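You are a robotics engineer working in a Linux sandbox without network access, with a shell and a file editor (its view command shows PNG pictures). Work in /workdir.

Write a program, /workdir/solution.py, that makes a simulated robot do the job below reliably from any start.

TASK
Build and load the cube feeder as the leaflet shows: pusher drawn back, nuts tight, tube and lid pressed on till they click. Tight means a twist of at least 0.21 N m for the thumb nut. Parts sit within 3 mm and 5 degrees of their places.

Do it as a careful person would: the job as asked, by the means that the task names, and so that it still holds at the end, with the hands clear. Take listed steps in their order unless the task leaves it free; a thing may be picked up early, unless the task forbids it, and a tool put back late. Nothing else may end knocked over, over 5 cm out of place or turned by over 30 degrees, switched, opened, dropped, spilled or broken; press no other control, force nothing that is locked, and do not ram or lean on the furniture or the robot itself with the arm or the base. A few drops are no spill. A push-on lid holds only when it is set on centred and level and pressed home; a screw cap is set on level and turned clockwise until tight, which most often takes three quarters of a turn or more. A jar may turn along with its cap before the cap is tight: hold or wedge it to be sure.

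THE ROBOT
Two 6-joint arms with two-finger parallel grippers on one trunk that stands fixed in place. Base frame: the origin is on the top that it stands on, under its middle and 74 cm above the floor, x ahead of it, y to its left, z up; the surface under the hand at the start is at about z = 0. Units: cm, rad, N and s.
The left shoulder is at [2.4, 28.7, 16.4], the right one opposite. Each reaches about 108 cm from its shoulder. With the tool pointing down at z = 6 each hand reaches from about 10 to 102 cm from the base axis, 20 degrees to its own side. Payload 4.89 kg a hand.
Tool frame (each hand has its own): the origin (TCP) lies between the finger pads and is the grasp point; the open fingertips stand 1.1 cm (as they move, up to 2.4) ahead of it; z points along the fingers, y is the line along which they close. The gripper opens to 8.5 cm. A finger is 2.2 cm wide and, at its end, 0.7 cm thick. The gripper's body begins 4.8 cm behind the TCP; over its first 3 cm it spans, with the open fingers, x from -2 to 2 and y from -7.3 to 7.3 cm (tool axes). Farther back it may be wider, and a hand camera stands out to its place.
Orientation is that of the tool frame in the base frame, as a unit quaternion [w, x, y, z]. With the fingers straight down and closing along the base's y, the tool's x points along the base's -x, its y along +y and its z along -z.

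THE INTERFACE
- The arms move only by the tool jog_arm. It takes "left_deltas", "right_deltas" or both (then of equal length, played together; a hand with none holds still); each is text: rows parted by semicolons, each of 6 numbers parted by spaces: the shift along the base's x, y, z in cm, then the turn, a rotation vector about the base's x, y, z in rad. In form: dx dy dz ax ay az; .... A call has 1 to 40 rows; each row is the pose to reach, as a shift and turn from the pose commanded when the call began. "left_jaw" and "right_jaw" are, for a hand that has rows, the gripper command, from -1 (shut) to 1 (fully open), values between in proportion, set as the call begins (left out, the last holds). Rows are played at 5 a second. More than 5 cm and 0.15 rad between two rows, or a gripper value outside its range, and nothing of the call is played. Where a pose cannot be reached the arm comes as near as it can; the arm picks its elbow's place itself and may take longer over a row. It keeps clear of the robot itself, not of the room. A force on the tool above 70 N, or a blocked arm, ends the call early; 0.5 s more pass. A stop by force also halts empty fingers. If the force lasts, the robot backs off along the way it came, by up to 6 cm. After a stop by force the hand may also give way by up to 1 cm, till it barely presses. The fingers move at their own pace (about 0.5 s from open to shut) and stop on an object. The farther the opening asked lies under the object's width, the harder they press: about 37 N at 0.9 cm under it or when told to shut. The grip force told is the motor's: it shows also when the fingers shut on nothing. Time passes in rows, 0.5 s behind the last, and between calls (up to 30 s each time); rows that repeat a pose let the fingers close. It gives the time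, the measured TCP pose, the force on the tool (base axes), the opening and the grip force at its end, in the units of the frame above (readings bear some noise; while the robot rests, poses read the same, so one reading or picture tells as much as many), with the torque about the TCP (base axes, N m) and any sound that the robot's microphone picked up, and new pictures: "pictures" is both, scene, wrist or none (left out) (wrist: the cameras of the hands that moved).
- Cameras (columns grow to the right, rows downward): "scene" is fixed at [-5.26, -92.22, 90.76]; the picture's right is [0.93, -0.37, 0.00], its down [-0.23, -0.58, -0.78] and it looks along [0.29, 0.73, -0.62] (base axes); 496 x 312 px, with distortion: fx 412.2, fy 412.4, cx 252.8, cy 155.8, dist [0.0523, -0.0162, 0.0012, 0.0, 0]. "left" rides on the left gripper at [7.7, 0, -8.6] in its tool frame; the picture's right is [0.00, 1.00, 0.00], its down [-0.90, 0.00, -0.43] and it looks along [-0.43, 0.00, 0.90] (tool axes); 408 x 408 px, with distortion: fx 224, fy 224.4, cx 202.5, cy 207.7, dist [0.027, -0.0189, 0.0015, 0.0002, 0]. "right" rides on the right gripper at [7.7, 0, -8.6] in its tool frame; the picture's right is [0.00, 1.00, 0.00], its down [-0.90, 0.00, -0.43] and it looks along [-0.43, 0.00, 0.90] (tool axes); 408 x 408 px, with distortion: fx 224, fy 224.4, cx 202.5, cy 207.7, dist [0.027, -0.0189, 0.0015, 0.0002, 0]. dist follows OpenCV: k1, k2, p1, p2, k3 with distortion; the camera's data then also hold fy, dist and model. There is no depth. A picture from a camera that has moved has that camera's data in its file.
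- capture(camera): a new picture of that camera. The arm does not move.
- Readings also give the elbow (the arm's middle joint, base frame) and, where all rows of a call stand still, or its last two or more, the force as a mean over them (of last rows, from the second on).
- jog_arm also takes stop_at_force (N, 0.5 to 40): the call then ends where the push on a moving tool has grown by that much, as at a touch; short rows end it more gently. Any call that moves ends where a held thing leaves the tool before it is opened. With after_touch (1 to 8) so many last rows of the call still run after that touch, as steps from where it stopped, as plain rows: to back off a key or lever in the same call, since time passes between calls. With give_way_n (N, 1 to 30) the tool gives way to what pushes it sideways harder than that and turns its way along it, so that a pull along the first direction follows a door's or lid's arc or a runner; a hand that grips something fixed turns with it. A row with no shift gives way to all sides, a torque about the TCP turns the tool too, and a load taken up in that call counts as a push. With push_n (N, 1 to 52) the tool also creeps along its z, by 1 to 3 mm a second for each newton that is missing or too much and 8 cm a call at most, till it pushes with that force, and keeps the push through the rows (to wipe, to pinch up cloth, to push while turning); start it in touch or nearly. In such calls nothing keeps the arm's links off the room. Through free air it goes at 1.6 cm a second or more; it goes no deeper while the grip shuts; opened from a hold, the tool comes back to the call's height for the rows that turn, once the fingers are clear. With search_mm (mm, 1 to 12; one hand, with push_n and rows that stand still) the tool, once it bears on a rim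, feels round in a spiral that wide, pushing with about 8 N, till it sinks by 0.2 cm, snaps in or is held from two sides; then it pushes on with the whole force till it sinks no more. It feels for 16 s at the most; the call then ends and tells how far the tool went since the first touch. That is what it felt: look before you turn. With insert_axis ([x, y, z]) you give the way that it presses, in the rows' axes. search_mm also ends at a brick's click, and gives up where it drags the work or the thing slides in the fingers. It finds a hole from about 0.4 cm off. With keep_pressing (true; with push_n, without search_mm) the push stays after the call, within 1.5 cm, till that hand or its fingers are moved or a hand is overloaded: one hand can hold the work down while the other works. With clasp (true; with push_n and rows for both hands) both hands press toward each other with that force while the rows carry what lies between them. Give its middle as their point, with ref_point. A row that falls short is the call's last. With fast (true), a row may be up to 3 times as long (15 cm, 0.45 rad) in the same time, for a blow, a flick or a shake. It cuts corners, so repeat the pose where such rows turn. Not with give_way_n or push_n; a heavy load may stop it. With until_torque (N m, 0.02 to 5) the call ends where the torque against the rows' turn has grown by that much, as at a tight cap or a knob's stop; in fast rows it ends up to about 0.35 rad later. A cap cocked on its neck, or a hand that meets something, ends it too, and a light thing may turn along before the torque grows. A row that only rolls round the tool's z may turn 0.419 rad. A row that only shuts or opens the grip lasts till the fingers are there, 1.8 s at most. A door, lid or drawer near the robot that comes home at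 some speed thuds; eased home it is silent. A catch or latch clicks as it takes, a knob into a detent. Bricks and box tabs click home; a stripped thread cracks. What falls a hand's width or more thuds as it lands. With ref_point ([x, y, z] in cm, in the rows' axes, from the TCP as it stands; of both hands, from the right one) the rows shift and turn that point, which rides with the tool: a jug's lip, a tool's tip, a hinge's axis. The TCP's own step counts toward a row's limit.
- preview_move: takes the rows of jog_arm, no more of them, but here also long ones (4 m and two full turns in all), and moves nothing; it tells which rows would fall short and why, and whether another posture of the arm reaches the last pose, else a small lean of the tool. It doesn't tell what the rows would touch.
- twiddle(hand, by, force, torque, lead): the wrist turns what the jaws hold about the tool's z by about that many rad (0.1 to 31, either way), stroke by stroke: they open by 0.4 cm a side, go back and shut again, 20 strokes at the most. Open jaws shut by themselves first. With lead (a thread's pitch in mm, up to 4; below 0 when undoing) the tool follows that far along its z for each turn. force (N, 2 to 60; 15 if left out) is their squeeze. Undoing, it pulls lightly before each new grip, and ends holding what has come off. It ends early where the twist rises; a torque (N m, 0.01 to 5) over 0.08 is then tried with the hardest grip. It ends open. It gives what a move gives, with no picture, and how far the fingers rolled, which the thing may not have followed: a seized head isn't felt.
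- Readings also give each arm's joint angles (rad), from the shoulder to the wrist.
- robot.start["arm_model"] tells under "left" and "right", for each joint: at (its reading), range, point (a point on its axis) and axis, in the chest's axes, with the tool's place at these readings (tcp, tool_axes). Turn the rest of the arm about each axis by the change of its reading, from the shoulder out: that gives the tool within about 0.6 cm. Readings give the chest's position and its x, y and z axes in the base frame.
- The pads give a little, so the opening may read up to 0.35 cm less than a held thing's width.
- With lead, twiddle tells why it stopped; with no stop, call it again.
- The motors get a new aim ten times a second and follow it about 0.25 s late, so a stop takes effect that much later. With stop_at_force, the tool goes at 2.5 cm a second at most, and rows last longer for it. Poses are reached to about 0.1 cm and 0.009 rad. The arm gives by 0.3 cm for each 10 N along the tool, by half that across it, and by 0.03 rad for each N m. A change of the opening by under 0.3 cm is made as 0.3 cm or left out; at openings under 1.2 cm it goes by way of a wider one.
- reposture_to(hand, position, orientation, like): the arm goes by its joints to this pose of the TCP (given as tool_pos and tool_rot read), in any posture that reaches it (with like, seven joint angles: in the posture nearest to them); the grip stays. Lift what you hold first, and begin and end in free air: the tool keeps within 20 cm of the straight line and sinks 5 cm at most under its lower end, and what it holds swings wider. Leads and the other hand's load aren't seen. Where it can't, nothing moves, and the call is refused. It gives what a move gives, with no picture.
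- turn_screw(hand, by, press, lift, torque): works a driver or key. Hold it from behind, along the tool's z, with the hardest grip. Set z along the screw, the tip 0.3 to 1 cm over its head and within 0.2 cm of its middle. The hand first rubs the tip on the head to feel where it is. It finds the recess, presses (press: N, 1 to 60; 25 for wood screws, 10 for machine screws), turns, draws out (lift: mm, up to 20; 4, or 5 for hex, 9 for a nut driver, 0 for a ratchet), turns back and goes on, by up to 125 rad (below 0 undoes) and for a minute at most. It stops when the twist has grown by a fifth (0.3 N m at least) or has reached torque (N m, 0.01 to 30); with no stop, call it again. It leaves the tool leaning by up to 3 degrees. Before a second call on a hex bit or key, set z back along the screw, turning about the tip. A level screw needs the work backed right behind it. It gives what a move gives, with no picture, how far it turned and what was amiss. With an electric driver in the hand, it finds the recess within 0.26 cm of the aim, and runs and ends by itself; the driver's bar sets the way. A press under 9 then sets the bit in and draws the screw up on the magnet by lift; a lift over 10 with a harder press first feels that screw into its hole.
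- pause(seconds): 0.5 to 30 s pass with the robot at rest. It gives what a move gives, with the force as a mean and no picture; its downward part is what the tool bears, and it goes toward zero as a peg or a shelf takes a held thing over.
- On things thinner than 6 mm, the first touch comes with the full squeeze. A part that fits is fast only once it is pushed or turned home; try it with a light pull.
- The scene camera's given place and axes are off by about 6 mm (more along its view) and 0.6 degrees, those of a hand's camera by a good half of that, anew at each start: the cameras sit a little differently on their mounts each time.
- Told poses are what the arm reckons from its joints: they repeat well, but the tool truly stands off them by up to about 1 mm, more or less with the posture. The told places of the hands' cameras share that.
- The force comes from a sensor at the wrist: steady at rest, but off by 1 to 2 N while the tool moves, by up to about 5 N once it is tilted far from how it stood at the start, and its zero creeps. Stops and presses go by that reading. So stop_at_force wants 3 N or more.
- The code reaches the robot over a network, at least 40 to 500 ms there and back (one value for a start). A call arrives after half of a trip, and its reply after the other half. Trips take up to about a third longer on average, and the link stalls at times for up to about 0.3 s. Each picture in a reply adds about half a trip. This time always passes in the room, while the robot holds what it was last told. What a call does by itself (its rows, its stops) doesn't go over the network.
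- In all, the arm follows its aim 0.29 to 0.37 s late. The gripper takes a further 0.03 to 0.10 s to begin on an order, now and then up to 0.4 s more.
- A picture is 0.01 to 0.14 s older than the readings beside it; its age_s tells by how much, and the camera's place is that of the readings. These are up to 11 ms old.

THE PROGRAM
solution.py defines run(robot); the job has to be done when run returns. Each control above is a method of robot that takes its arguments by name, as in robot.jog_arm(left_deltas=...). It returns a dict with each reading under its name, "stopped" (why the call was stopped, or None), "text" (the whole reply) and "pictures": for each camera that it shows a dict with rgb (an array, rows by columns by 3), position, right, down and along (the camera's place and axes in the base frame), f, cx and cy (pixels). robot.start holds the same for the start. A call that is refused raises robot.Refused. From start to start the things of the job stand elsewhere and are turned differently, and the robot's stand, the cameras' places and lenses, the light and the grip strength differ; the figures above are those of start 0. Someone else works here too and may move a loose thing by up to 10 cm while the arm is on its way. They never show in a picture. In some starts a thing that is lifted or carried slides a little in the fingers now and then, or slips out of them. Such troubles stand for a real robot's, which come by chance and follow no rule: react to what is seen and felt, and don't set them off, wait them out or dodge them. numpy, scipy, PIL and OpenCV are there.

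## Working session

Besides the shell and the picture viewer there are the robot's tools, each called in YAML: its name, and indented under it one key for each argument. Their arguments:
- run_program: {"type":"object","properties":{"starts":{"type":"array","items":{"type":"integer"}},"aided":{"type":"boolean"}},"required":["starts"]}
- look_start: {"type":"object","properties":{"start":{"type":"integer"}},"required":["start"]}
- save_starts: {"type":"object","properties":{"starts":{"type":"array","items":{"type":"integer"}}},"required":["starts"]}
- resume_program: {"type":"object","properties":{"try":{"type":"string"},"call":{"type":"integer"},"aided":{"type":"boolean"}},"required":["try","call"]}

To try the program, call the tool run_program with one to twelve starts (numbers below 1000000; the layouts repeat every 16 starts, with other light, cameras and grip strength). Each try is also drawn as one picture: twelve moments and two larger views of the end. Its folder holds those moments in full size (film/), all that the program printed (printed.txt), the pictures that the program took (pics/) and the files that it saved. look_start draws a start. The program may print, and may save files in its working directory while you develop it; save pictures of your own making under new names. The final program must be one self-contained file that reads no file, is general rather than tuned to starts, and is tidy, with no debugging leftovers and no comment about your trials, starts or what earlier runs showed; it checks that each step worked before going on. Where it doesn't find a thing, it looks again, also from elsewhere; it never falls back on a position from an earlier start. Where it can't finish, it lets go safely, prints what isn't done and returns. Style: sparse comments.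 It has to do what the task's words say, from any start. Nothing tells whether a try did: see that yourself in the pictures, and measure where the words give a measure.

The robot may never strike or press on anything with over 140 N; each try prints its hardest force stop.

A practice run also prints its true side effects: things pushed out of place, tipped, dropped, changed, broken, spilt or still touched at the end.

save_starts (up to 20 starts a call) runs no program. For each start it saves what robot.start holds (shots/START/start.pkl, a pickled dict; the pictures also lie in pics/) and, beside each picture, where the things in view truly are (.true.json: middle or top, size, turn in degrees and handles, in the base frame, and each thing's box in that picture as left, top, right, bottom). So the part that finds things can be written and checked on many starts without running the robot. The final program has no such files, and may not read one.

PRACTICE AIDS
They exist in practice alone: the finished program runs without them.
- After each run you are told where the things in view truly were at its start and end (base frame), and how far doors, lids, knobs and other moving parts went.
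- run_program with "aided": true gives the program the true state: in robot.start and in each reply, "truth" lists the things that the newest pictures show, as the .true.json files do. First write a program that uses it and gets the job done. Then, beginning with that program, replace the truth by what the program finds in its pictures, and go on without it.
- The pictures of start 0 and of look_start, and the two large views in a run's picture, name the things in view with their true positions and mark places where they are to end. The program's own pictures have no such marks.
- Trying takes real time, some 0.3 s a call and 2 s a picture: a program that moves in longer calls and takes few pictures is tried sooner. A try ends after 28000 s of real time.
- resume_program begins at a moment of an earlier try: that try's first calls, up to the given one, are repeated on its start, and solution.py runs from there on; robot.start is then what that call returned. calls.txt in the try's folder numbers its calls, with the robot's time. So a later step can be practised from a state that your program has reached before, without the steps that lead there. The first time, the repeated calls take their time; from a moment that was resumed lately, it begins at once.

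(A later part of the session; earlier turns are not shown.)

```bash
cd /workdir/dev; cat p4_task.py
```

```text
# ---------------------------------------------------------------- the job

ORDER = ("pusher", "bridge", "first nut", "second nut", "tube", "red cube", "yellow cube", "green cube", "lid")
PUSHER_BACK, PUSHER_ENTRY = -3.9, 0.55
LID_DEPTH = 0.8
MOST_FAILURES = 14
NUT_WIDTH, RUN_DOWN, NUT_TWIST, LEAST_TWIST = 2.9, 25.0, 0.31, 0.26
CLOSE_UPS = ((-1, 4.5, 15), (-8, -4.5, 15))
FEEDER_LEVELS = BOARD_TOP + np.array([FLOOR, 2.3, BLOCK_TOP, SOCKET_TOP, DECK + TUBE_HEIGHT])
LEVEL = (1, 1, 0.001, 1e-4, 1e-4, 0.2)


def note(*words):
    print(*words)


class Hands:
    """Moves the arms about without touching anything."""

    def __init__(self, robot):
        readings = dict(robot.start)
        self.arms = {side: Arm(robot, side, readings) for side in ("left", "right")}
        self.bench = Bench()
        self.parts = self.bench.parts
        self.busy = self.upset = None

    def outline(self, arm, width):
        """Points on the hand and its load, also where the load would hang if it slid."""
        points = hand_points(round(width, 1))
        if arm.part is None:
            return points
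        load = apply(arm.grip, arm.part.shape.hull)
        return np.vstack([points, load, load + arm.overlap * UP])

    def route(self, arm, start, goal, roll, width):
        """Poses from start to goal that climb over whatever lies between. A load is carried low."""
        points = self.outline(arm, max(arm.width, width or 0))
        far = norm(goal[:2, 3] - start[:2, 3]) > 4 or norm(turn_between(start, goal)) > 0.3
        floor = 0 if not far else 2.0 if arm.part else 7.5
        level = placed(goal, (*goal[:2, 3], start[2, 3]))
        poses = [start] + arm.line(start, level, roll, 3.0)
        ends = np.array([start[2, 3], goal[2, 3]])
        lows = np.full(len(poses), ends.min()) if arm.part else np.linspace(*ends, len(poses))
        heights = []
        for T, z in zip(poses, lows):
            z = max(z, floor - (points @ T[2, :3]).min())
            while z < 40 and self.bench.room(placed(T, (*T[:2, 3], z)), points, arm.part)[1] < 0.5 + 0.7 * far:
                z += 0.7
            heights.append(z)
        heights[0], heights[-1] = max(heights[0], ends[0]), max(heights[-1], ends[1])
        apart = np.abs(np.subtract.outer(range(len(poses)), range(len(poses))))
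        heights = (np.array(heights) - 3.0 * np.maximum(apart - 1, 0)).max(1)
        poses = [placed(T, (*T[:2, 3], z)) for T, z in zip(poses, heights)]
        up = arm.line(start, poses[0]) if heights[0] > ends[0] + 0.1 else []
        down = poses[-1:] + arm.line(poses[-1], goal, stride=2.5) if heights[-1] > ends[1] + 0.1 else []
        return up + poses[0 if up else 1:] + down

    def travel(self, arm, goal, width=None):
        q = arm.solve(goal, 0, 0.05)
        if q is None:
            raise Trouble(f"the {arm.side} arm cannot reach {goal[:3, 3].round(1)}")
        start, roll = arm.tool, arm.roll_sign * (q[-1] - arm.joints[-1])
        path = self.route(arm, start, goal, roll, width)
        if any(arm.solve(T, -0.5, 0.03) is None for T in path[1:-1:2]):
            path = self.detour(arm, goal, width) or path
        arm.follow(path + [goal], width)
        if norm(arm.tool[:3, 3] - goal[:3, 3]) > 0.3 or norm(turn_between(arm.tool, goal)) > 0.02:
            arm.move(goal)
        if norm(arm.tool[:3, 3] - goal[:3, 3]) > 0.5 or norm(turn_between(arm.tool, goal)) > 0.04:
            arm.missed.append(goal)
            raise Trouble(f"the {arm.side} arm fell short of {goal[:3, 3].round(1)}")

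    def detour(self, arm, goal, width):
        """A way round, farther out from the arm's foot, with the turning done out there."""
        points = self.outline(arm, max(arm.width, width or 0))
        for distance in (8, 15):
            stops = [arm.tool, arm.tool, goal, goal]
            for k in (1, 2):
                out = stops[k][:2, 3] - arm.points[0][:2]
                push = np.clip(25 + distance - norm(out), 0, distance)
                stops[k] = shifted(stops[k], (*(out / norm(out) * push), 2))
                while stops[k][2, 3] < 40 and min(self.bench.room(stops[k], points, arm.part)) < 1.5:
                    stops[k] = shifted(stops[k], UP)
            angles = [arm.joints] + [arm.solve(T, 0, 0.05) for T in stops[1:]]
            if all(q is not None for q in angles):
                path = sum((self.route(arm, A, B, arm.roll_sign * (b[-1] - a[-1]), width)
                            for A, B, a, b in zip(stops, stops[1:], angles, angles[1:])), [])
                if all(arm.solve(T, -0.5, 0.03) is not None for T in path[1:-1:2]):
                    note("detour", distance)
                    return path
        note("no detour")
        return None

    def take_turn(self, arm):
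        """Gets the other arm out of the way."""
        if self.busy is not arm:
            other = next(other for other in self.arms.values() if other is not arm)
            self.travel(other, other.rest)
            self.busy = arm

    def leaning(self, arm, point, lean):
        """A turn that leans the hand's top away from the arm's foot."""
        out = np.r_[point[:2] - arm.points[0][:2], 0]
        return pose(turn=lean * np.cross(UP, out / norm(out)))

    def view_poses(self, arm, point, offsets, yaw):
        """Tool poses that put the camera at these offsets from a point, turned as near to yaw as can be reached."""
        points = self.outline(arm, arm.width if arm.part else FULL_OPEN)
        for rise, lean, turn in itertools.product((0, 4, 9), (0, 0.3, 0.55), (0, 0.6, -0.6, 1.3, -1.3, 2.1, -2.1, PI)):
            R = self.leaning(arm, point, lean) @ rot_z(yaw + turn)
            poses = [placed(R @ DOWN, point + apply(R, offset + rise * UP) - apply(R @ DOWN, CAMERA[:3, 3]))
                     for offset in offsets]
            if all(min(self.bench.room(T, points, arm.part)) > 1.0 and arm.solve(T) is not None for T in poses):
                return poses
        raise Trouble(f"the {arm.side} camera cannot get a view of {point.round(1)}")

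    def look_at(self, arm, point, offsets, yaw=0.0):
        self.take_turn(arm)
        views = []
        for T in self.view_poses(arm, np.asarray(point, float), np.array(offsets, float), yaw):
            self.travel(arm, T, None if arm.part else FULL_OPEN)
            views.append(arm.look())
            views[-1].discount_plate(self.bench.assembly())
        return views

    def arms_near(self, point, bias=0.0):
        sides = ("left", "right") if point[1] > self.bench.base[1, 3] / 2 + bias else ("right", "left")
        return [self.arms[side] for side in sides]


class Finder(Hands):
    """Keeps track of where things are."""

    def survey(self, x=36.0, height=42.0):
        R, views = rot_y(0.21) @ DOWN, []
        for side, ys in (("left", (24, 4)), ("right", (-36, -16))):
            arm = self.arms[side]
            if arm.tool[2, 3] < 29:
                self.travel(arm, placed(DOWN, (max(arm.tool[0, 3], 38), arm.tool[1, 3], 31)))
            self.take_turn(arm)
            for y in ys:
                self.travel(arm, placed(R, (x, y, height) - apply(R, CAMERA[:3, 3])), FULL_OPEN)
                views.append(arm.look())
        return views

    def sight_base(self, views):
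        fits = []
        for T in base_guesses(views):
            near = sorted(views, key=lambda v: norm(v.camera[:2, 3] - T[:2, 3]))[:1]
            blockers = [(shape, T @ inv(self.bench.base) @ place) for shape, place in self.bench.assembly()[1:]]
            T = align(BASE, T, near, (5, 4, 3, 2, 1.5), (3, 3, 0.3, 0.01, 0.01, 1), blockers=blockers)
            fits.append((support(BASE, T, near, blockers=blockers), T))
        score, T = max(fits, key=lambda f: f[0], default=(0, None))
        note("base seen", [round(f[0], 2) for f in fits])
        if score < 0.5:
            raise Trouble("the feeder base is not in view")
        self.move_base(placed(T, (*T[:2, 3], BOARD_TOP)))

    def move_base(self, T):
        for part in self.parts.values():
            if part.fitted:
                part.pose = T @ inv(self.bench.base) @ part.pose
        self.bench.base = T

    def track_base(self, views, held=(), spread=FLAT):
        """Updates the base's pose; tells whether it is still about where it was."""
        blockers = self.bench.assembly()[1:] + list(held)
        T = align(BASE, self.bench.base, views, (6, 4, 3, 2, 1.5, 1.2), spread, blockers=blockers)
        score = support(BASE, T, views, blockers=blockers)
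        note("base", round(score, 2), (T[:3, 3] - self.bench.base[:3, 3]).round(3), round(np.degrees(wrap(yaw_of(T) - yaw_of(self.bench.base))), 2))
        if score > 0.5:
            self.move_base(T)
        return score > 0.5

    def check_base(self, arm, views, strict=False):
        if not self.track_base(views):
            self.find_base(arm)
            if strict:
                raise Trouble("the feeder base is not where it was")

    def find_base(self, arm):
        views = self.look_at(arm, self.bench.base[:3, 3], [(-2, 0, 32)])
        self.sight_base(views)
        views = self.look_at(arm, self.bench.base[:3, 3], [(-1, 4, 28), (-8, -4, 28)])
        if not self.track_base(views, spread=(3, 3, 0.02, 0.01, 0.01, 1)):
            raise Trouble("the feeder base cannot be made out")

    def calibrate_arm(self, arm):
        middle = apply(self.bench.base, (0, 0, 3))
        views = self.look_at(arm, middle, [(-1, 0, 24)])
        for yaw, offset in ((0.0, (-10, 0, 15)), (1.5, (-7, 0, 16)), (-1.5, (-7, 0, 16)), (-2.4, (-4, 0, 17))):
            views += self.look_at(arm, middle, [offset], arm.sign * yaw)
        T = calibrate(arm.eye, BASE, self.bench.base, views, 0.02)
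        scores = [support(BASE, T, [view]) for view in views]
        note("calibrated", arm.side, np.round(scores, 2), arm.eye.mount[:3, 3].round(3),
             np.degrees(turn_between(np.eye(4), arm.eye.mount)).round(2), round(arm.eye.zoom, 4),
             T[:3, 3].round(2), np.degrees(turn_between(np.eye(4), T)).round(2))
        if min(scores) < 0.5:
            arm.eye.mount, arm.eye.zoom = np.eye(4), 1.0
            raise Trouble("the views of the base do not agree")
        arm.calibrated = True
        self.move_base(T)

    def take_stock(self):
        bench = self.bench
        views = self.survey()
        bench.board = find_board(views)
        bench.leaflet = None if bench.board is None else find_leaflet(views, bench.board)
        if bench.leaflet is None:
            raise Trouble("the board or the leaflet is not in view")
        self.sight_base(views)
        for side in ("right", "left"):
            if not self.arms[side].calibrated:
                self.calibrate_arm(self.arms[side])
        bench.board = align(BOARD, bench.board, views, (4, 3, 2, 1.5), FLAT)
        note("board", bench.board[:2, 3].round(2), np.degrees(yaw_of(bench.board)).round(1), "leaflet", bench.leaflet[:2, 3].round(1))
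        for part in self.parts.values():
            part.pose = None
        for part in self.parts.values():
            self.sight(part, views, 0.55)
        bench.note_clutter(views)

    def blockers_for(self, part, on_feeder=None):
        """What may hide the part or pass for it; for a part that lies on the feeder, only the latter."""
        if self.bench.on_feeder(part.middle) if on_feeder is None else on_feeder:
            return [(p.shape, p.pose) for p in self.parts.values()
                    if p is not part and p.pose is not None and p.colour == part.colour]
        return [(shape, T) for shape, T in self.bench.things(part)
                if shape is not LEAFLET and (shape is not BASE or part.colour == "dark")]

    def loose_parts(self):
        return [p for p in self.parts.values() if not p.fitted and all(p is not arm.part for arm in self.arms.values())]

    def sight(self, part, views, least, near=None, on_feeder=False):
        """Takes the best match wherever the part's colour shows in the work area, if it is good enough."""
        bench, shown = self.bench, self.blockers_for(part, on_feeder)
        top = max(apply(T, shape.corners)[:, 2].max() for shape, T in bench.assembly())
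        levels = [z for z in FEEDER_LEVELS if z < top + 0.5] if on_feeder else [BOARD_TOP]
        spots = [(view, uv, view.point_at(uv, z + part.shape.centre[2]), z)
                 for view in views for uv in blobs(view, part, shown) for z in levels]
        spots.sort(key=lambda s: norm(s[2] - s[0].camera[:3, 3]))
        done, found = [], []
        for view, uv, point, z in spots:
            wanted = bench.on_feeder(point) if on_feeder else bench.in_work_area(view.point_at(uv, 2 * part.shape.middle[2]))
            if not wanted or any(norm(point - p) < 1.2 for p in done) or (near is not None and norm((point - near)[:2]) > 18):
                continue
            done.append(point)
            others = sorted((v for v in views if v is not view and v.sees(point)[0]),
                            key=lambda v: norm(v.camera[:3, 3] - point))
            score, T = recognise(part, [view] + others[:1], uv, z if on_feeder else bench.level_at(point), bench.bed_gap, shown, 3)
            middle, gaps = apply(T, part.shape.middle), bench.gap(apply(T, part.shape.hull), part)
            if bench.in_work_area(middle) and np.percentile(gaps, 12) > -0.15:
                found.append((score - 0.1 * sum(norm(middle - p) < 2 for p in part.false_alarms), T))
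        found.sort(key=lambda f: -f[0])
        note("sighted", part.name, on_feeder, [(round(float(s), 2), apply(T, part.shape.middle).round(1).tolist(), round(np.degrees(tilt_of(T)))) for s, T in found[:2]])
        if found and found[0][0] > least:
            part.pose = found[0][1]
            return True
        return False

    def search(self, part):
        """Looks round where the part was last seen, then on the feeder and over the whole bench from several heights."""
        if part.last_seen is not None:
            spot = np.r_[part.last_seen[:2], BOARD_TOP]
            if self.sight(part, self.look_at(self.arms_near(spot)[0], spot, [(-2, 5, 30), (-6, -5, 30)]), 0.62, spot):
                return
        for turn, (x, height, least) in enumerate(((36, 42, 0.58), (28, 38, 0.5), (42, 46, 0.42))):
            if part.last_seen is not None or turn == 2:
                spot = apply(self.bench.base, (0, 0, 4))
                views = self.look_at(self.arms_near(spot)[0], spot, [(-1, 4, 23), (-5, -4, 23)], (0, 1.3, -1.3)[turn])
                if self.sight(part, views, least + 0.03, on_feeder=True):
                    return
            if self.sight(part, self.survey(x, height), least):
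                return
        raise Trouble(f"the {part.name} is nowhere to be seen")

    def lose(self, part, where=None):
        part.last_seen = part.middle if where is None else where
        part.pose, part.fitted, part.fast, part.sought = None, False, False, False

    def review(self, views):
        """Makes sure that the loose parts in these views are still where they were."""
< truncated lines 285-568 >
...rm_for(part)
            views = self.examine(arm, part)
            plan, in_place = self.fitting_plan(arm, part), self.lies_in_place(part)
            if plan:
                self.pick(arm, part, plan[0], views)
                if in_place:
                    return arm, shifted(arm.tool, (self.place_of(part)[0] - arm.tool @ arm.grip)[2, 3] * UP)
                self.lift(arm)
                return arm, self.line_up(arm, plan[1])
            if (in_place or not self.relocate(arm, part, views)) and self.arm_for(part) is arm and not self.make_room(part):
                break
        raise Trouble(f"the {part.name} lies where it cannot be taken")

    def make_room(self, part):
        """Moves the part's nearest loose neighbour away."""
        others = [p for p in self.loose_parts() if p is not part and p.pose is not None]
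        other = min(others, key=lambda p: norm(p.middle - part.middle), default=None)
        if other is None or norm(other.middle - part.middle) > other.shape.radius + part.shape.radius + 3:
            return False
        arm = self.arm_for(other)
        return self.relocate(arm, other, self.examine(arm, other))

    def line_up(self, arm, symmetry):
        """Brings the held part to just above its place, by a picture that shows both."""
        part = arm.part
        for _ in range(2):
            place, entry = self.place_of(part)
            self.travel(arm, shifted(place @ symmetry, (entry + max(arm.overlap + 0.3, 1.3)) * UP) @ inv(arm.grip))
            view = arm.look()
            self.check_grip(arm, view)
            held = [(part.shape, view.tool @ arm.grip)]
            if self.track_base([view], held):
                break
            self.find_base(arm)
        else:
            raise Trouble("the feeder base is not where it was")
        if part.shape in (TUBE, CUBE, LID):
            self.track(self.parts["bridge" if part.shape is TUBE else "tube"], [view], held)
        place, entry = self.place_of(part)
        goal = place @ symmetry @ inv(arm.grip)
        arm.settle(shifted(goal, (entry + 0.45) * UP), arm.grip[:3, 3])
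        return goal

    def slide_in(self, arm, goal, force, slack):
        """Lowers the held part into its place, feeling for the way in if it catches."""
        arm.feel(shifted(goal, -0.3 * UP), 4, 0.25)
        note("lowered", (arm.tool[:3, 3] - goal[:3, 3]).round(2), arm.force)
        for options in ({}, {"search_mm": 3}):
            if arm.tool[2, 3] > goal[2, 3] + slack:
                arm.press(force, **options)
                note("pressed", options, (arm.tool[:3, 3] - goal[:3, 3]).round(2), arm.force)
            if arm.tool[2, 3] > goal[2, 3] + slack and arm.force[2] < force / 2:
                arm.feel(placed(arm.tool, (*arm.tool[:2, 3], goal[2, 3] - 0.3)), 4, 0.25)
                note("lowered again", (arm.tool[:3, 3] - goal[:3, 3]).round(2), arm.force)
        if arm.tool[2, 3] > goal[2, 3] + slack or not arm.holding:
            raise Trouble(f"the {arm.part.name} did not go in")

    def seat_pusher(self, arm, goal):
        self.slide_in(arm, goal, 6, 0.3)
        arm.move(shifted(arm.tool, 0.07 * UP))
        for force in (3, 5):
            ahead = (inv(self.home_of(arm.part)) @ arm.tool @ arm.grip)[0, 3]
            if ahead > 0.08:
                arm.feel(shifted(arm.tool, -(ahead + 0.3) * self.bench.base[:3, 0]), force, 0.12)
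                note("drawn back", apply(inv(self.bench.base), (arm.tool @ arm.grip)[:3, 3]).round(2), arm.force)

    def seat_bridge(self, arm, goal):
        self.slide_in(arm, goal, 9, 0.3)

    def seat_nut(self, arm, goal):
        self.slide_in(arm, shifted(goal, 0.65 * UP), 5, 0.3)
        arm.roll(arm.roll_left(), push_n=3, until_torque=0.22)
        note("started", (arm.tool[:3, 3] - goal[:3, 3]).round(2), arm.force)

    def snap_in(self, arm, goal):
        arm.heard = ""
        self.slide_in(arm, goal, 9, 0.55)
        for force in (27, 34, 42):
            arm.press(force, 1.6)
            note("pressed home", (arm.tool[:3, 3] - goal[:3, 3]).round(2), arm.force)
            if "snap" in arm.heard or "click" in arm.heard:
                arm.part.fast = True
                arm.back_off(0.02 * max(arm.force[2], 0))
                return
        raise Trouble(f"the {arm.part.name} did not click")

    def seat_cube(self, arm, goal):
        if arm.feel(goal, 4, 0.25) and arm.tool[2, 3] > goal[2, 3] + 0.4:
            self.slide_in(arm, goal, 6, 0.4)

    def over_nut(self, part, turn, tips):
        """The tool on the nut's axis, its fingertips at this height over the base's foot."""
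        return shifted(self.home_of(part) @ rot_z(turn) @ DOWN, (tips - DECK + reach_of(NUT_WIDTH)) * UP)

    def run_down(self, arm, part):
        """Spins the nut with a light grip, the fingertips above the socket, till it bears."""
        point = self.over_nut(part, 0, SOCKET_TOP + 0.18)[:3, 3]
        if norm(arm.tool[:3, 3] - point) > 0.6:
            self.travel(arm, placed(DOWN, point + 2 * UP), 4.4)
            arm.move(placed(DOWN, point), stride=0.6)
        stroke, turned = 5.75, 0.0
        for _ in range(10):
            arm.roll(min(arm.roll_left() - stroke, 0), width=4.0)
            left = arm.roll_left()
            stopped = arm.roll(stroke, point - arm.tool[:3, 3], NUT_WIDTH - 0.4, until_torque=0.12)["stopped"]
            turned += left - arm.roll_left()
            note("stroke", (arm.tool[:3, 3] - point).round(2), arm.force, round(arm.twist, 2), arm.width, round(left - arm.roll_left(), 1), round(turned, 1))
            if abs(arm.width - NUT_WIDTH) > 0.25:
                arm.set_width(4.4)
                self.lose(part)
                raise Trouble(f"the {part.name} is not on its stud")
            if stopped and (turned > RUN_DOWN or left - arm.roll_left() < 1.5):
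                return

    def wrench(self, arm, part):
        """Turns the nut in small steps with a deep, hard grip beside the socket; gives the twist that it bore."""
        starts = [self.over_nut(part, side * PI / 2 + 0.2, DECK + 0.65) for side in (1, -1)]
        starts = [(arm.solve(T, 0, 0.6), T) for T in starts]
        starts = [(abs(q[-1] - arm.joints[-1]), T) for q, T in starts if q is not None]
        if not starts:
            raise Trouble(f"the {part.name} is out of reach")
        start, best = min(starts, key=lambda s: s[0])[1], 0.0
        arm.set_width(NUT_WIDTH + 0.8)
        arm.roll(arm.roll_sign * (arm.inverse(start)[-1] - arm.joints[-1]), 0.3 * UP, NUT_WIDTH + 0.8)
        for stroke in range(4):
            arm.settle(shifted(start, (0.6 if stroke == 0 else 0) * UP), tolerance=0.06)
            if stroke == 0 and arm.feel(start, 5, 0.25) and arm.tool[2, 3] > start[2, 3] + 0.2:
                raise Trouble(f"the fingers met something beside the {part.name}")
            zero, twists = arm.steady_twist(), []
            arm.set_width(0)
            while len(twists) < 6 and max(twists, default=0) < NUT_TWIST:
                arm.play([np.r_[0, 0, 0, 0.075 * arm.tool[:3, 2]]] * 2)
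                twists.append(arm.twist - zero)
            best = max(best, *twists)
            note("wrenched", round(zero, 2), np.round(twists, 2), arm.force, arm.width)
            arm.set_width(NUT_WIDTH + 0.8)
            if not 0.07 < best < NUT_TWIST:
                break
        arm.move(shifted(arm.tool, 0.6 * UP))
        return best

    def tighten(self, arm, part):
        self.take_turn(arm)
        for _ in range(3):
            self.run_down(arm, part)
            if self.wrench(arm, part) > LEAST_TWIST:
                part.fast = True
                return
        part.fitted = part.fast
        raise Trouble(f"the {part.name} does not come tight")

    def confirm(self, arm, part):
        """Sees whether the part sits in its place."""
        top = apply(self.home_of(part), part.shape.corners)[:, 2].max()
        aim = apply(part.pose, (-4, 0, 0)) if part.shape is PUSHER else part.middle
        offsets = [(-1, 4, 15), (-2, -4, 15)] if part.shape is PUSHER else CLOSE_UPS
        views = self.look_at(arm, (*aim[:2], top), offsets, (0, 1.3, -1.3)[part.failures % 3])
        self.check_base(arm, views, strict=True)
        home, blockers = self.home_of(part), self.bench.assembly(part)
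        spread = (1, 0.02, 0.01, 0.002, 0.002, 0.01) if part.shape is PUSHER else (1, 1, 0.5, 0.05, 0.05, 0.3)
        T = align(part.shape, home, views, (6, 5, 4, 3, 2, 1.5, 1.2), spread, axes=home[:3, :3], blockers=blockers)
        score, error = support(part.shape, T, views, blockers=blockers), inv(home) @ T
        share = coverage(part, home, views, self.blockers_for(part))
        turn = tilt_of(error) if part.shape is NUT else norm(turn_between(home, T))
        note("confirm", part.name, round(score, 2), round(share, 2), error[:3, 3].round(2), np.degrees([tilt_of(error), yaw_of(error)]).round(1))
        felt = part.fast and share > 0.3 and part.failures > 1  # the click or the twist outweighs a poor picture
        if not felt and (score < 0.45 or norm(error[:2, 3]) > 0.28 or abs(error[2, 3]) > 0.35 or turn > 0.08):
            if not part.fast or share < 0.1:
                self.lose(part)
                part.pose = T if score > 0.6 else None
            raise Trouble(f"the {part.name} does not sit in its place")
        self.track(part, views)

    def confirm_cube(self, arm, part):
        """Looks down the tube at how deep the cube lies."""
        views = self.look_at(arm, apply(self.parts["tube"].pose, (0, 0, TUBE_HEIGHT)), [(0, 2.2, 14), (0, -2.2, 14)])
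        self.check_base(arm, views, strict=True)
        face = shifted(self.home_of(part), CUBE_SIZE * UP)
        rim = self.parts["tube"].pose[2, 3] + TUBE_HEIGHT - face[2, 3]
        match, height = face_height(views, face, part.colour, np.arange(-1, rim + 2.8, 0.1))
        note("confirm", part.name, round(match, 2), round(height, 2))
        if match < 0.5 or height > rim + 0.3:
            self.lose(part)
            raise Trouble(f"the {part.name} is not in the tube")
        if height > 0.6:
            self.parts["pusher"].fitted = self.parts["pusher"].done = False
            raise Trouble(f"the {part.name} has stuck on its way down")
        if part.name == "red cube":
            ahead = dimple_offset(views, shifted(face, height * UP))
            part.astray = ahead is None or ahead > 0.26
            if part.astray and part.failures < 4 and self.nudge_back(part, ahead or 1.7):
                raise Trouble(f"the {part.name} had bounced toward the outlet")

    def nudge_back(self, part, ahead):
        """Pushes the lowest cube back under the tube with the shut fingertips, if the hand can get there."""
        behind_fingers = hand_points(0)[hand_points(0)[:, 2] < -1.5]
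        for lean, arm, sense in itertools.product((0.85, 0.75, 0.62), self.arms_near(part.middle), (1, -1)):
            tip = (CHUTE_X + CUBE_SIZE / 2 + 1.1 * np.cos(lean), 0, FLOOR + 0.17 + 1.1 * np.sin(lean))
            end = self.bench.base @ Grasp(tip, sense * Y_AXIS, 0, -apply(rot_y(lean), UP), 0).tool
            start = shifted(end, (ahead + 0.6) * self.bench.base[:3, 0])
            if all(min(self.bench.room(T, behind_fingers)) > 0.1 and self.reachable(arm, T) for T in (start, end)):
                self.take_turn(arm)
                self.travel(arm, start @ pose((0, 0, -4)), 0)
                if not arm.feel(start, 4):
                    arm.settle(start, (0, 0, reach_of(0)))
                    arm.feel(end, 3, 0.12)
                    note("nudged", lean, sense, (arm.tool[:3, 3] - end[:3, 3]).round(2), arm.force)
                    arm.move(start, stride=1.0)
                arm.back_off(4)
                return True
        return False

    def fit(self, part):
        if not part.fitted:
            arm, goal = self.fetch(part)
            {PUSHER: self.seat_pusher, BRIDGE: self.seat_bridge, NUT: self.seat_nut, TUBE: self.snap_in,
             CUBE: self.seat_cube, LID: self.snap_in}[part.shape](arm, goal)
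            part.pose, part.fitted, arm.part = self.home_of(part), True, None
            if part.shape is not NUT:
                self.release(arm)
        if part.shape is NUT:
            self.tighten(self.busy, part)
            self.busy.back_off(3)
        (self.confirm_cube if part.shape is CUBE else self.confirm)(self.busy, part)

    def recover(self):
        """Gets the hand free and empty after a step went wrong."""
        arm = self.busy
        if arm is None:
            return
        if arm.part is not None:
            arm.set_width(0)
            if not arm.holding:
                part, arm.part = arm.part, None
                self.lose(part, arm.tool[:3, 3])
                if part.shape is CUBE and self.bench.on_feeder(part.last_seen):
                    part.pose, part.fitted = self.home_of(part), True  # it may have fallen into the tube
        if arm.tool[2, 3] < 25:
            arm.back_off(4)
        if arm.part is not None:
            self.put_aside(arm)

    def attempt(self, step, *arguments):
        """Gives what went wrong, if anything did."""
        try:
            if self.upset:
                self.recover()
            step(*arguments)
            self.upset = None
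        except (Trouble, ValueError, cv2.error) as trouble:
            note("TROUBLE", trouble)
            self.upset = trouble
        return self.upset

    def build(self):
        if all(self.attempt(self.take_stock) for _ in range(3)):
            return
        steps = [self.parts[name] for name in ORDER]
        while not all(part.done for part in steps):
            part = next(part for part in steps if not part.done)
            if self.attempt(self.fit, part):
                part.failures += 1
                if part.failures > MOST_FAILURES:
                    return
            else:
                part.done = True
                if part.shape in (TUBE, LID):
                    self.parts["pusher"].done = False  # to be looked at once more

    def withdraw(self):
        """Leaves both hands empty and clear of the work."""
        arm = self.busy
        if arm is None:
            return
        if all(self.attempt(lambda: None) for _ in range(2)) and arm.part is not None:
            with contextlib.suppress(Trouble):
                arm.feel(placed(arm.tool, (*arm.tool[:2, 3], 0)), 4)
            with contextlib.suppress(Trouble):
                self.release(arm)
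        with contextlib.suppress(Trouble):
            self.travel(arm, arm.rest)


def run(robot):
    builder = Builder(robot)
    builder.build()
    cause = builder.upset
    builder.withdraw()
    undone = [name for name in ORDER if not builder.parts[name].done]
    if builder.parts["red cube"].astray:
        print("The red cube lies over 3 mm toward the outlet and could not be pushed back.")
    print(f"Not done: {', '.join(undone)}. Stopped because {cause}." if undone else "The feeder is built and loaded.")
```

```bash
cd /workdir/dev; sed -n 283,570p p4_task.py
```

```text
    def review(self, views):
        """Makes sure that the loose parts in these views are still where they were."""
        for part in self.loose_parts():
            if part.pose is not None:
                share = coverage(part, part.pose, views, self.blockers_for(part), unseen=1.0)
                if share < 0.4:
                    note("doubtful", part.name, round(share, 2))
                    if not self.sight(part, views, 0.62, part.middle) and share < 0.15:
                        self.lose(part)

    def round_up(self, wanted):
        """Looks for the wanted part, and once for any other that is lost, lest the hand run into it."""
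        if wanted.pose is None:
            self.search(wanted)
        for part in self.loose_parts():
            if part.pose is None and not part.sought:
                part.sought = True
                with contextlib.suppress(Trouble):
                    self.search(part)

    def overlook(self, arm, part):
        """Looks over the way from the part to the base."""
        views = self.look_at(arm, (2 * part.middle + self.bench.base[:3, 3]) / 3, [(-5, 0, 32)])
        if views[0].sees(apply(self.bench.base, BASE.hull)).mean() > 0.6:
            self.check_base(arm, views)
        self.review(views)

    def examine(self, arm, part):
        """Measures a loose part from close by."""
        middle, heights = part.middle, apply(part.pose, part.shape.corners)[:, 2]
        views = self.look_at(arm, (*middle[:2], heights.max()), CLOSE_UPS, (0, 0, 1.3, -1.3)[part.failures % 4])
        blockers = self.blockers_for(part)
        uv = views[0].project(apply(part.pose, part.shape.centre))[0]
        floor = max(self.bench.level_at(middle), heights.min() - 0.3)
        score, T = recognise(part, views, uv, floor, self.bench.bed_gap, blockers, 6, part.pose)
        note("examined", part.name, arm.side, round(score, 2), apply(T, part.shape.middle).round(2), np.degrees([yaw_of(T), tilt_of(T)]).round(1))
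        if score < 0.6:
            part.false_alarms.append(middle)
            self.lose(part)
            raise Trouble(f"the {part.name} is not where it was")
        part.pose = self.steadied(part, T, views, blockers)
        return views

    def steadied(self, part, T, views, blockers=()):
        """A part that is nearly level lies quite level, and as high as what it lies on."""
        if tilt_of(T) > 0.07:
            return T
        level = self.bench.level_at(T[:3, 3])
        grounded = abs(T[2, 3] - level) < 0.25
        T = placed(rot_z(yaw_of(T)), (*T[:2, 3], level if grounded else T[2, 3]))
        return align(part.shape, T, views, (2, 1.5, 1.2), (3, 3, 0.006 if grounded else 0.3, 1e-4, 1e-4, 1), blockers=blockers)

    def track(self, part, views, held=()):
        """Refines where a fitted part stands, at its known height."""
        blockers = self.bench.assembly(part) + list(held)
        T = align(part.shape, part.pose, views, (3, 2, 1.5, 1.2), LEVEL, blockers=blockers)
        score = support(part.shape, T, views, blockers=blockers)
        note("tracked", part.name, round(score, 2), (T[:3, 3] - part.pose[:3, 3]).round(2), round(np.degrees(wrap(yaw_of(T) - yaw_of(part.pose))), 1))
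        if score > 0.45 and norm(T[:3, 3] - part.pose[:3, 3]) < 0.25:
            part.pose = T


class Handler(Finder):
    """Picks parts up and sets them down."""

    def grasp_room(self, part, grasp, T):
        """How freely the open hand comes down to this grasp on the part lying at T; below 0 if it does not."""
        points, tool = hand_points(grasp.opening), T @ grasp.tool
        drop = reach_of(grasp.width) - reach_of(grasp.opening)
        least = 1.0
        for z in (drop, -1.5, -3.5):
            ground, things = self.bench.room(tool @ pose((0, 0, z)), points, part)
            least = min(least, 3 * (ground - 0.12), things - 0.2)
            if least < 0:
                break
        return least

    @staticmethod
    def reachable(arm, tool):
        return all(arm.solve(tool @ pose((0, 0, z))) is not None for z in (0, -4))

    def pick(self, arm, part, grasp, views):
        """Checks from just above that the part is still there, and grips it."""
        self.travel(arm, part.pose @ grasp.tool @ pose((0, 0, -3.5)), grasp.opening)
        view = arm.look()
        T = align(part.shape, part.pose, [view], (4, 3, 2), (1, 1, 0.01, 0.01, 0.01, 0.3), held=True)
        there, moved = support(part.shape, T, [view], held=True), norm(apply(T, part.shape.middle) - part.middle)
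        note("above", part.name, round(there, 2), (T[:3, 3] - part.pose[:3, 3]).round(2), "lean", round(np.degrees(lean_of(arm.tool))), "depth", grasp.depth, "w", grasp.width)
        if there < 0.4 or moved > 0.35:
            raise Trouble(f"the {part.name} has moved")
        blockers = self.blockers_for(part)
        T = align(part.shape, part.pose, views + [view], (2, 1.5, 1.2), blockers=blockers)
        part.pose = self.steadied(part, T, views + [view], blockers)
        goal = part.pose @ grasp.tool
        if arm.feel(goal, 6, 0.5) and norm(arm.tool[:3, 3] - goal[:3, 3]) > 0.3:
            raise Trouble(f"the fingers met something beside the {part.name}")
        arm.settle(goal, tolerance=0.07)
        arm.set_width(grasp.width + 0.25)
        arm.set_width(0)
        note("gripped", part.name, arm.width, arm.reading("finger_force"), arm.force)
        if not grasp.width - 0.45 < arm.width < grasp.width + 0.3:
            arm.set_width(max(grasp.opening, arm.width + 0.8))
            raise Trouble(f"the fingers did not close on the {part.name}")
        arm.part, arm.grasp, arm.grip = part, grasp, self.centred(inv(arm.tool) @ part.pose, grasp)
        part.pose = None

    @staticmethod
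    def centred(grip, grasp):
        """The pads square and centre the part; only its place between them is kept."""
        error = grip @ grasp.tool
        return pose((error[0, 3], 0, error[2, 3]), (0, turn_between(np.eye(4), error)[1], 0)) @ inv(grasp.tool)

    @staticmethod
    def lift(arm):
        arm.move(shifted(arm.tool, 2.5 * UP), stride=1.0)

    @staticmethod
    def check_grip(arm, view):
        """Measures how the part sits between the fingers; it must still be straight and well held."""
        score, grip = measure_grip(view, arm.part, arm.grip)
        if score > 0.42:
            arm.grip = grip
        swing = tilt_of(arm.grip @ arm.grasp.tool) / (0.16 if arm.part.shape is PUSHER else 0.07)
        off_centre = arm.part.shape in (TUBE, LID, NUT) and abs(apply(arm.grip, arm.part.shape.middle)[0]) > 0.4
        if score <= 0.42 or arm.overlap < 0.3 or swing > 1 or off_centre:
            raise Trouble(f"the {arm.part.name} has slid in the fingers")

    def release(self, arm):
        arm.part = None
        arm.set_width(arm.grasp.opening)
        arm.back_off(4)

    def free_spots(self, arm, part, near):
        """Empty places on the board that are easy to reach, best first."""
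        bench = self.bench
        grid = apply(bench.board, list(itertools.product(np.arange(-19, 19.1), np.arange(-34, 34.1), [BOARD_TOP])))
        taken = [*grid[np.minimum(bench.gap(grid + 0.6 * UP, part), bench.gap(grid + 3 * UP, part)) < 0.5], *bench.bad_spots]
        need = norm(np.ptp(part.shape.corners, axis=0)[:2]) / 2 if part.shape is not TUBE else 3.5
        scored = []
        for point, clearance in zip(grid, cKDTree(taken).query(grid)[0]):
            inside = -bench.off_board(point) - need
            if clearance > need + 0.3 and inside > 0 and norm(point[:2] - arm.points[0][:2]) > 31:
                scored.append((min(clearance - need, inside + 2, 4.5) - 0.12 * norm(point - near), point))
        spots = []
        for _, point in sorted(scored, key=lambda s: -s[0]):
            if all(norm(point - other) > 5 for other in spots):
                spots.append(point)
        return spots[:5]

    def landings(self, arm, part, grasp, R, spots, tool):
        """Poses on the free spots, lying as R, to which this grasp can bring the part."""
        yaws = sorted(spins(12), key=lambda S: norm(turn_between(tool, S @ R @ grasp.tool)))
        for spot, S in itertools.product(spots, yaws):
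            T = rest_at(part.shape, S @ R, spot, BOARD_TOP)
            if self.grasp_room(part, grasp, T) > 0 and self.reachable(arm, T @ grasp.tool):
                yield T

    def transfers(self, arm, part, T, stage, patience):
        """Grasps that take the part lying at T, each with a rest in which it can lay it down, best first."""
        options = []
        for cost, grasp, R in lay_downs(part, stage):
            lean = lean_of(T @ grasp.tool)
            if lean < MOST_LEAN and self.bench.headroom(T @ grasp.tool, hand_points(grasp.opening)) > 0.12:
                options.append((cost + lean ** 2, grasp, R))
        roomy = (o[1:] for o in sorted(options, key=lambda o: o[0]) if self.grasp_room(part, o[1], T) > 0)
        return (o for o in itertools.islice(roomy, patience) if self.reachable(arm, T @ o[0].tool))

    def moving_plan(self, arm, part):
        """A grasp, and a place where it leaves the part upright, or lying so that it can be stood up from there."""
        spots = self.free_spots(arm, part, part.middle)
        for stage in range(1 if part.shape is CUBE else 3):
            tries = collections.Counter()
            for grasp, R in self.transfers(arm, part, part.pose, stage, 80):
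                tries[id(R)] += 1
                if tries[id(R)] <= 3 and tries.total() < 30:
                    for T in itertools.islice(self.landings(arm, part, grasp, R, spots, part.pose @ grasp.tool), 12):
                        if stage == 0 or any(self.transfers(arm, part, T, stage - 1, 10)):
                            return grasp, T
        return None

    def relocate(self, arm, part, views):
        plan = self.moving_plan(arm, part)
        if plan:
            self.pick(arm, part, plan[0], views)
            self.lift(arm)
            self.set_down(arm, plan[1])
        return bool(plan)

    def set_down(self, arm, T):
        self.travel(arm, shifted(T @ inv(arm.grip), (arm.overlap + 0.8) * UP))
        score, grip = measure_grip(arm.look(), arm.part, arm.grip)
        if score > 0.55 and norm(turn_between(arm.grip, grip)) > 0.1 and arm.solve(T @ inv(grip)) is not None:
            if self.bench.headroom(T @ inv(grip), hand_points(arm.grasp.opening)) > 0.1:
                arm.grip = grip
                arm.move(shifted(T @ inv(grip), 1.5 * UP))
        goal = T @ inv(arm.grip)
        arm.feel(shifted(goal, -0.6 * UP), 3.5, 0.25)
        note("set down", arm.part.name, (arm.tool[:3, 3] - goal[:3, 3]).round(2))
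        if arm.tool[2, 3] > goal[2, 3] + 0.7:
            self.bench.bad_spots.append(apply(T, arm.part.shape.middle))
        arm.part.pose = T
        self.release(arm)

    def put_aside(self, arm):
        part = arm.part
        R = arm.tool @ arm.grip
        R = placed(R if tilt_of(R) > 0.5 else rot_z(yaw_of(R)), np.zeros(3))
        T = next(self.landings(arm, part, arm.grasp, R, self.free_spots(arm, part, arm.tool[:3, 3]), arm.tool), None)
        if T is None:
            raise Trouble(f"there is no room to put the {part.name} down")
        self.set_down(arm, T)


class Builder(Handler):
    """Puts each part in its place."""

    def home_of(self, part):
        chute = self.bench.base @ pose((CHUTE_X, 0, 0))
        if part.shape is PUSHER:
            return self.bench.base @ pose((PUSHER_BACK, 0, FLOOR))
        if part.shape is BRIDGE:
            return chute @ pose((0, 0, BLOCK_TOP))
        if part.shape is NUT:
            return chute @ pose((0, STUD_Y if part.name == "first nut" else -STUD_Y, DECK))
        if part.shape is TUBE:
            return self.parts["bridge"].pose @ pose((0, 0, DECK - BLOCK_TOP))
        if part.shape is LID:
            return self.parts["tube"].pose @ pose((0, 0, TUBE_HEIGHT - LID_DEPTH))
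        return chute @ pose((0, 0, FLOOR + CUBE_SIZE * (ORDER.index(part.name) - ORDER.index("red cube"))))

    def place_of(self, part):
        """Where the hand brings the part, and how far above that it first comes near other parts."""
        if part.shape is PUSHER:
            return self.home_of(part) @ pose((PUSHER_ENTRY, 0, 0)), BLOCK_TOP - FLOOR
        if part.shape is CUBE:
            return self.parts["tube"].pose @ pose((0, 0, TUBE_HEIGHT - 1.3)), 1.3
        entries = {BRIDGE: STUD_TOP - BLOCK_TOP, NUT: STUD_TOP - DECK, TUBE: SOCKET_TOP - DECK, LID: LID_DEPTH}
        return self.home_of(part), entries[part.shape]

    def fitting_plan(self, arm, part):
        """The best grasp that both takes the part where it lies and puts it in its place."""
        if tilt_of(part.pose) > 0.07:
            return None
        place, options = self.place_of(part)[0], []
        for grasp in fitting_grasps(part):
            tool = part.pose @ grasp.tool
            room = self.grasp_room(part, grasp, part.pose)
            if room > 0:
                options.append((room + 0.6 * grasp.play + 0.15 * np.cos(yaw_of(tool @ DOWN)), grasp, tool))
        for _, grasp, tool in sorted(options, key=lambda o: -o[0]):
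            if not self.reachable(arm, tool):
                continue
            ends = []
            for S in (S for S in part.symmetries if S[2, 2] > 0.9):
                end = place @ S @ grasp.tool
                q = arm.solve(end)
                if q is not None and self.bench.gap(apply(shifted(end, UP), HAND_BODY), part).min() > 1:
                    ends.append((arm.roll_sign * q[-1] if part.shape is NUT else abs(yaw_of(end @ DOWN)), S, end))
            if part.shape is NUT and len(ends) < 10:
                return None
            if ends:
                return grasp, min(ends, key=lambda e: e[0])[1]
        return None

    def lies_in_place(self, part):
        """Whether a loose part already stands in its place, though maybe not home."""
        home = self.home_of(part)
        x, y, z = apply(inv(home), part.middle) - part.shape.middle
        turn = tilt_of(part.pose) if part.shape is NUT else turn_apart(part, part.pose, home)
        return abs(x) < (5 if part.shape is PUSHER else 0.3) and abs(y) < 0.3 and z < 0.9 and turn < 0.1

    def arm_for(self, part):
        arms = self.arms_near(part.middle, -6 if part.shape in (PUSHER, BRIDGE, NUT) else 6)
        for plan in (self.fitting_plan, self.moving_plan):
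            for arm in arms:
                if plan(arm, part):
                    return arm
        return arms[0]

    def fetch(self, part):
        """Brings the part to its place, after setting it straight if need be; gives the arm and its goal."""
        self.round_up(part)
        self.overlook(self.arm_for(part), part)
        self.round_up(part)
        for _ in range(5):
            arm = self.arm_for(part)
            views = self.examine(arm, part)
            plan, in_place = self.fitting_plan(arm, part), self.lies_in_place(part)
```

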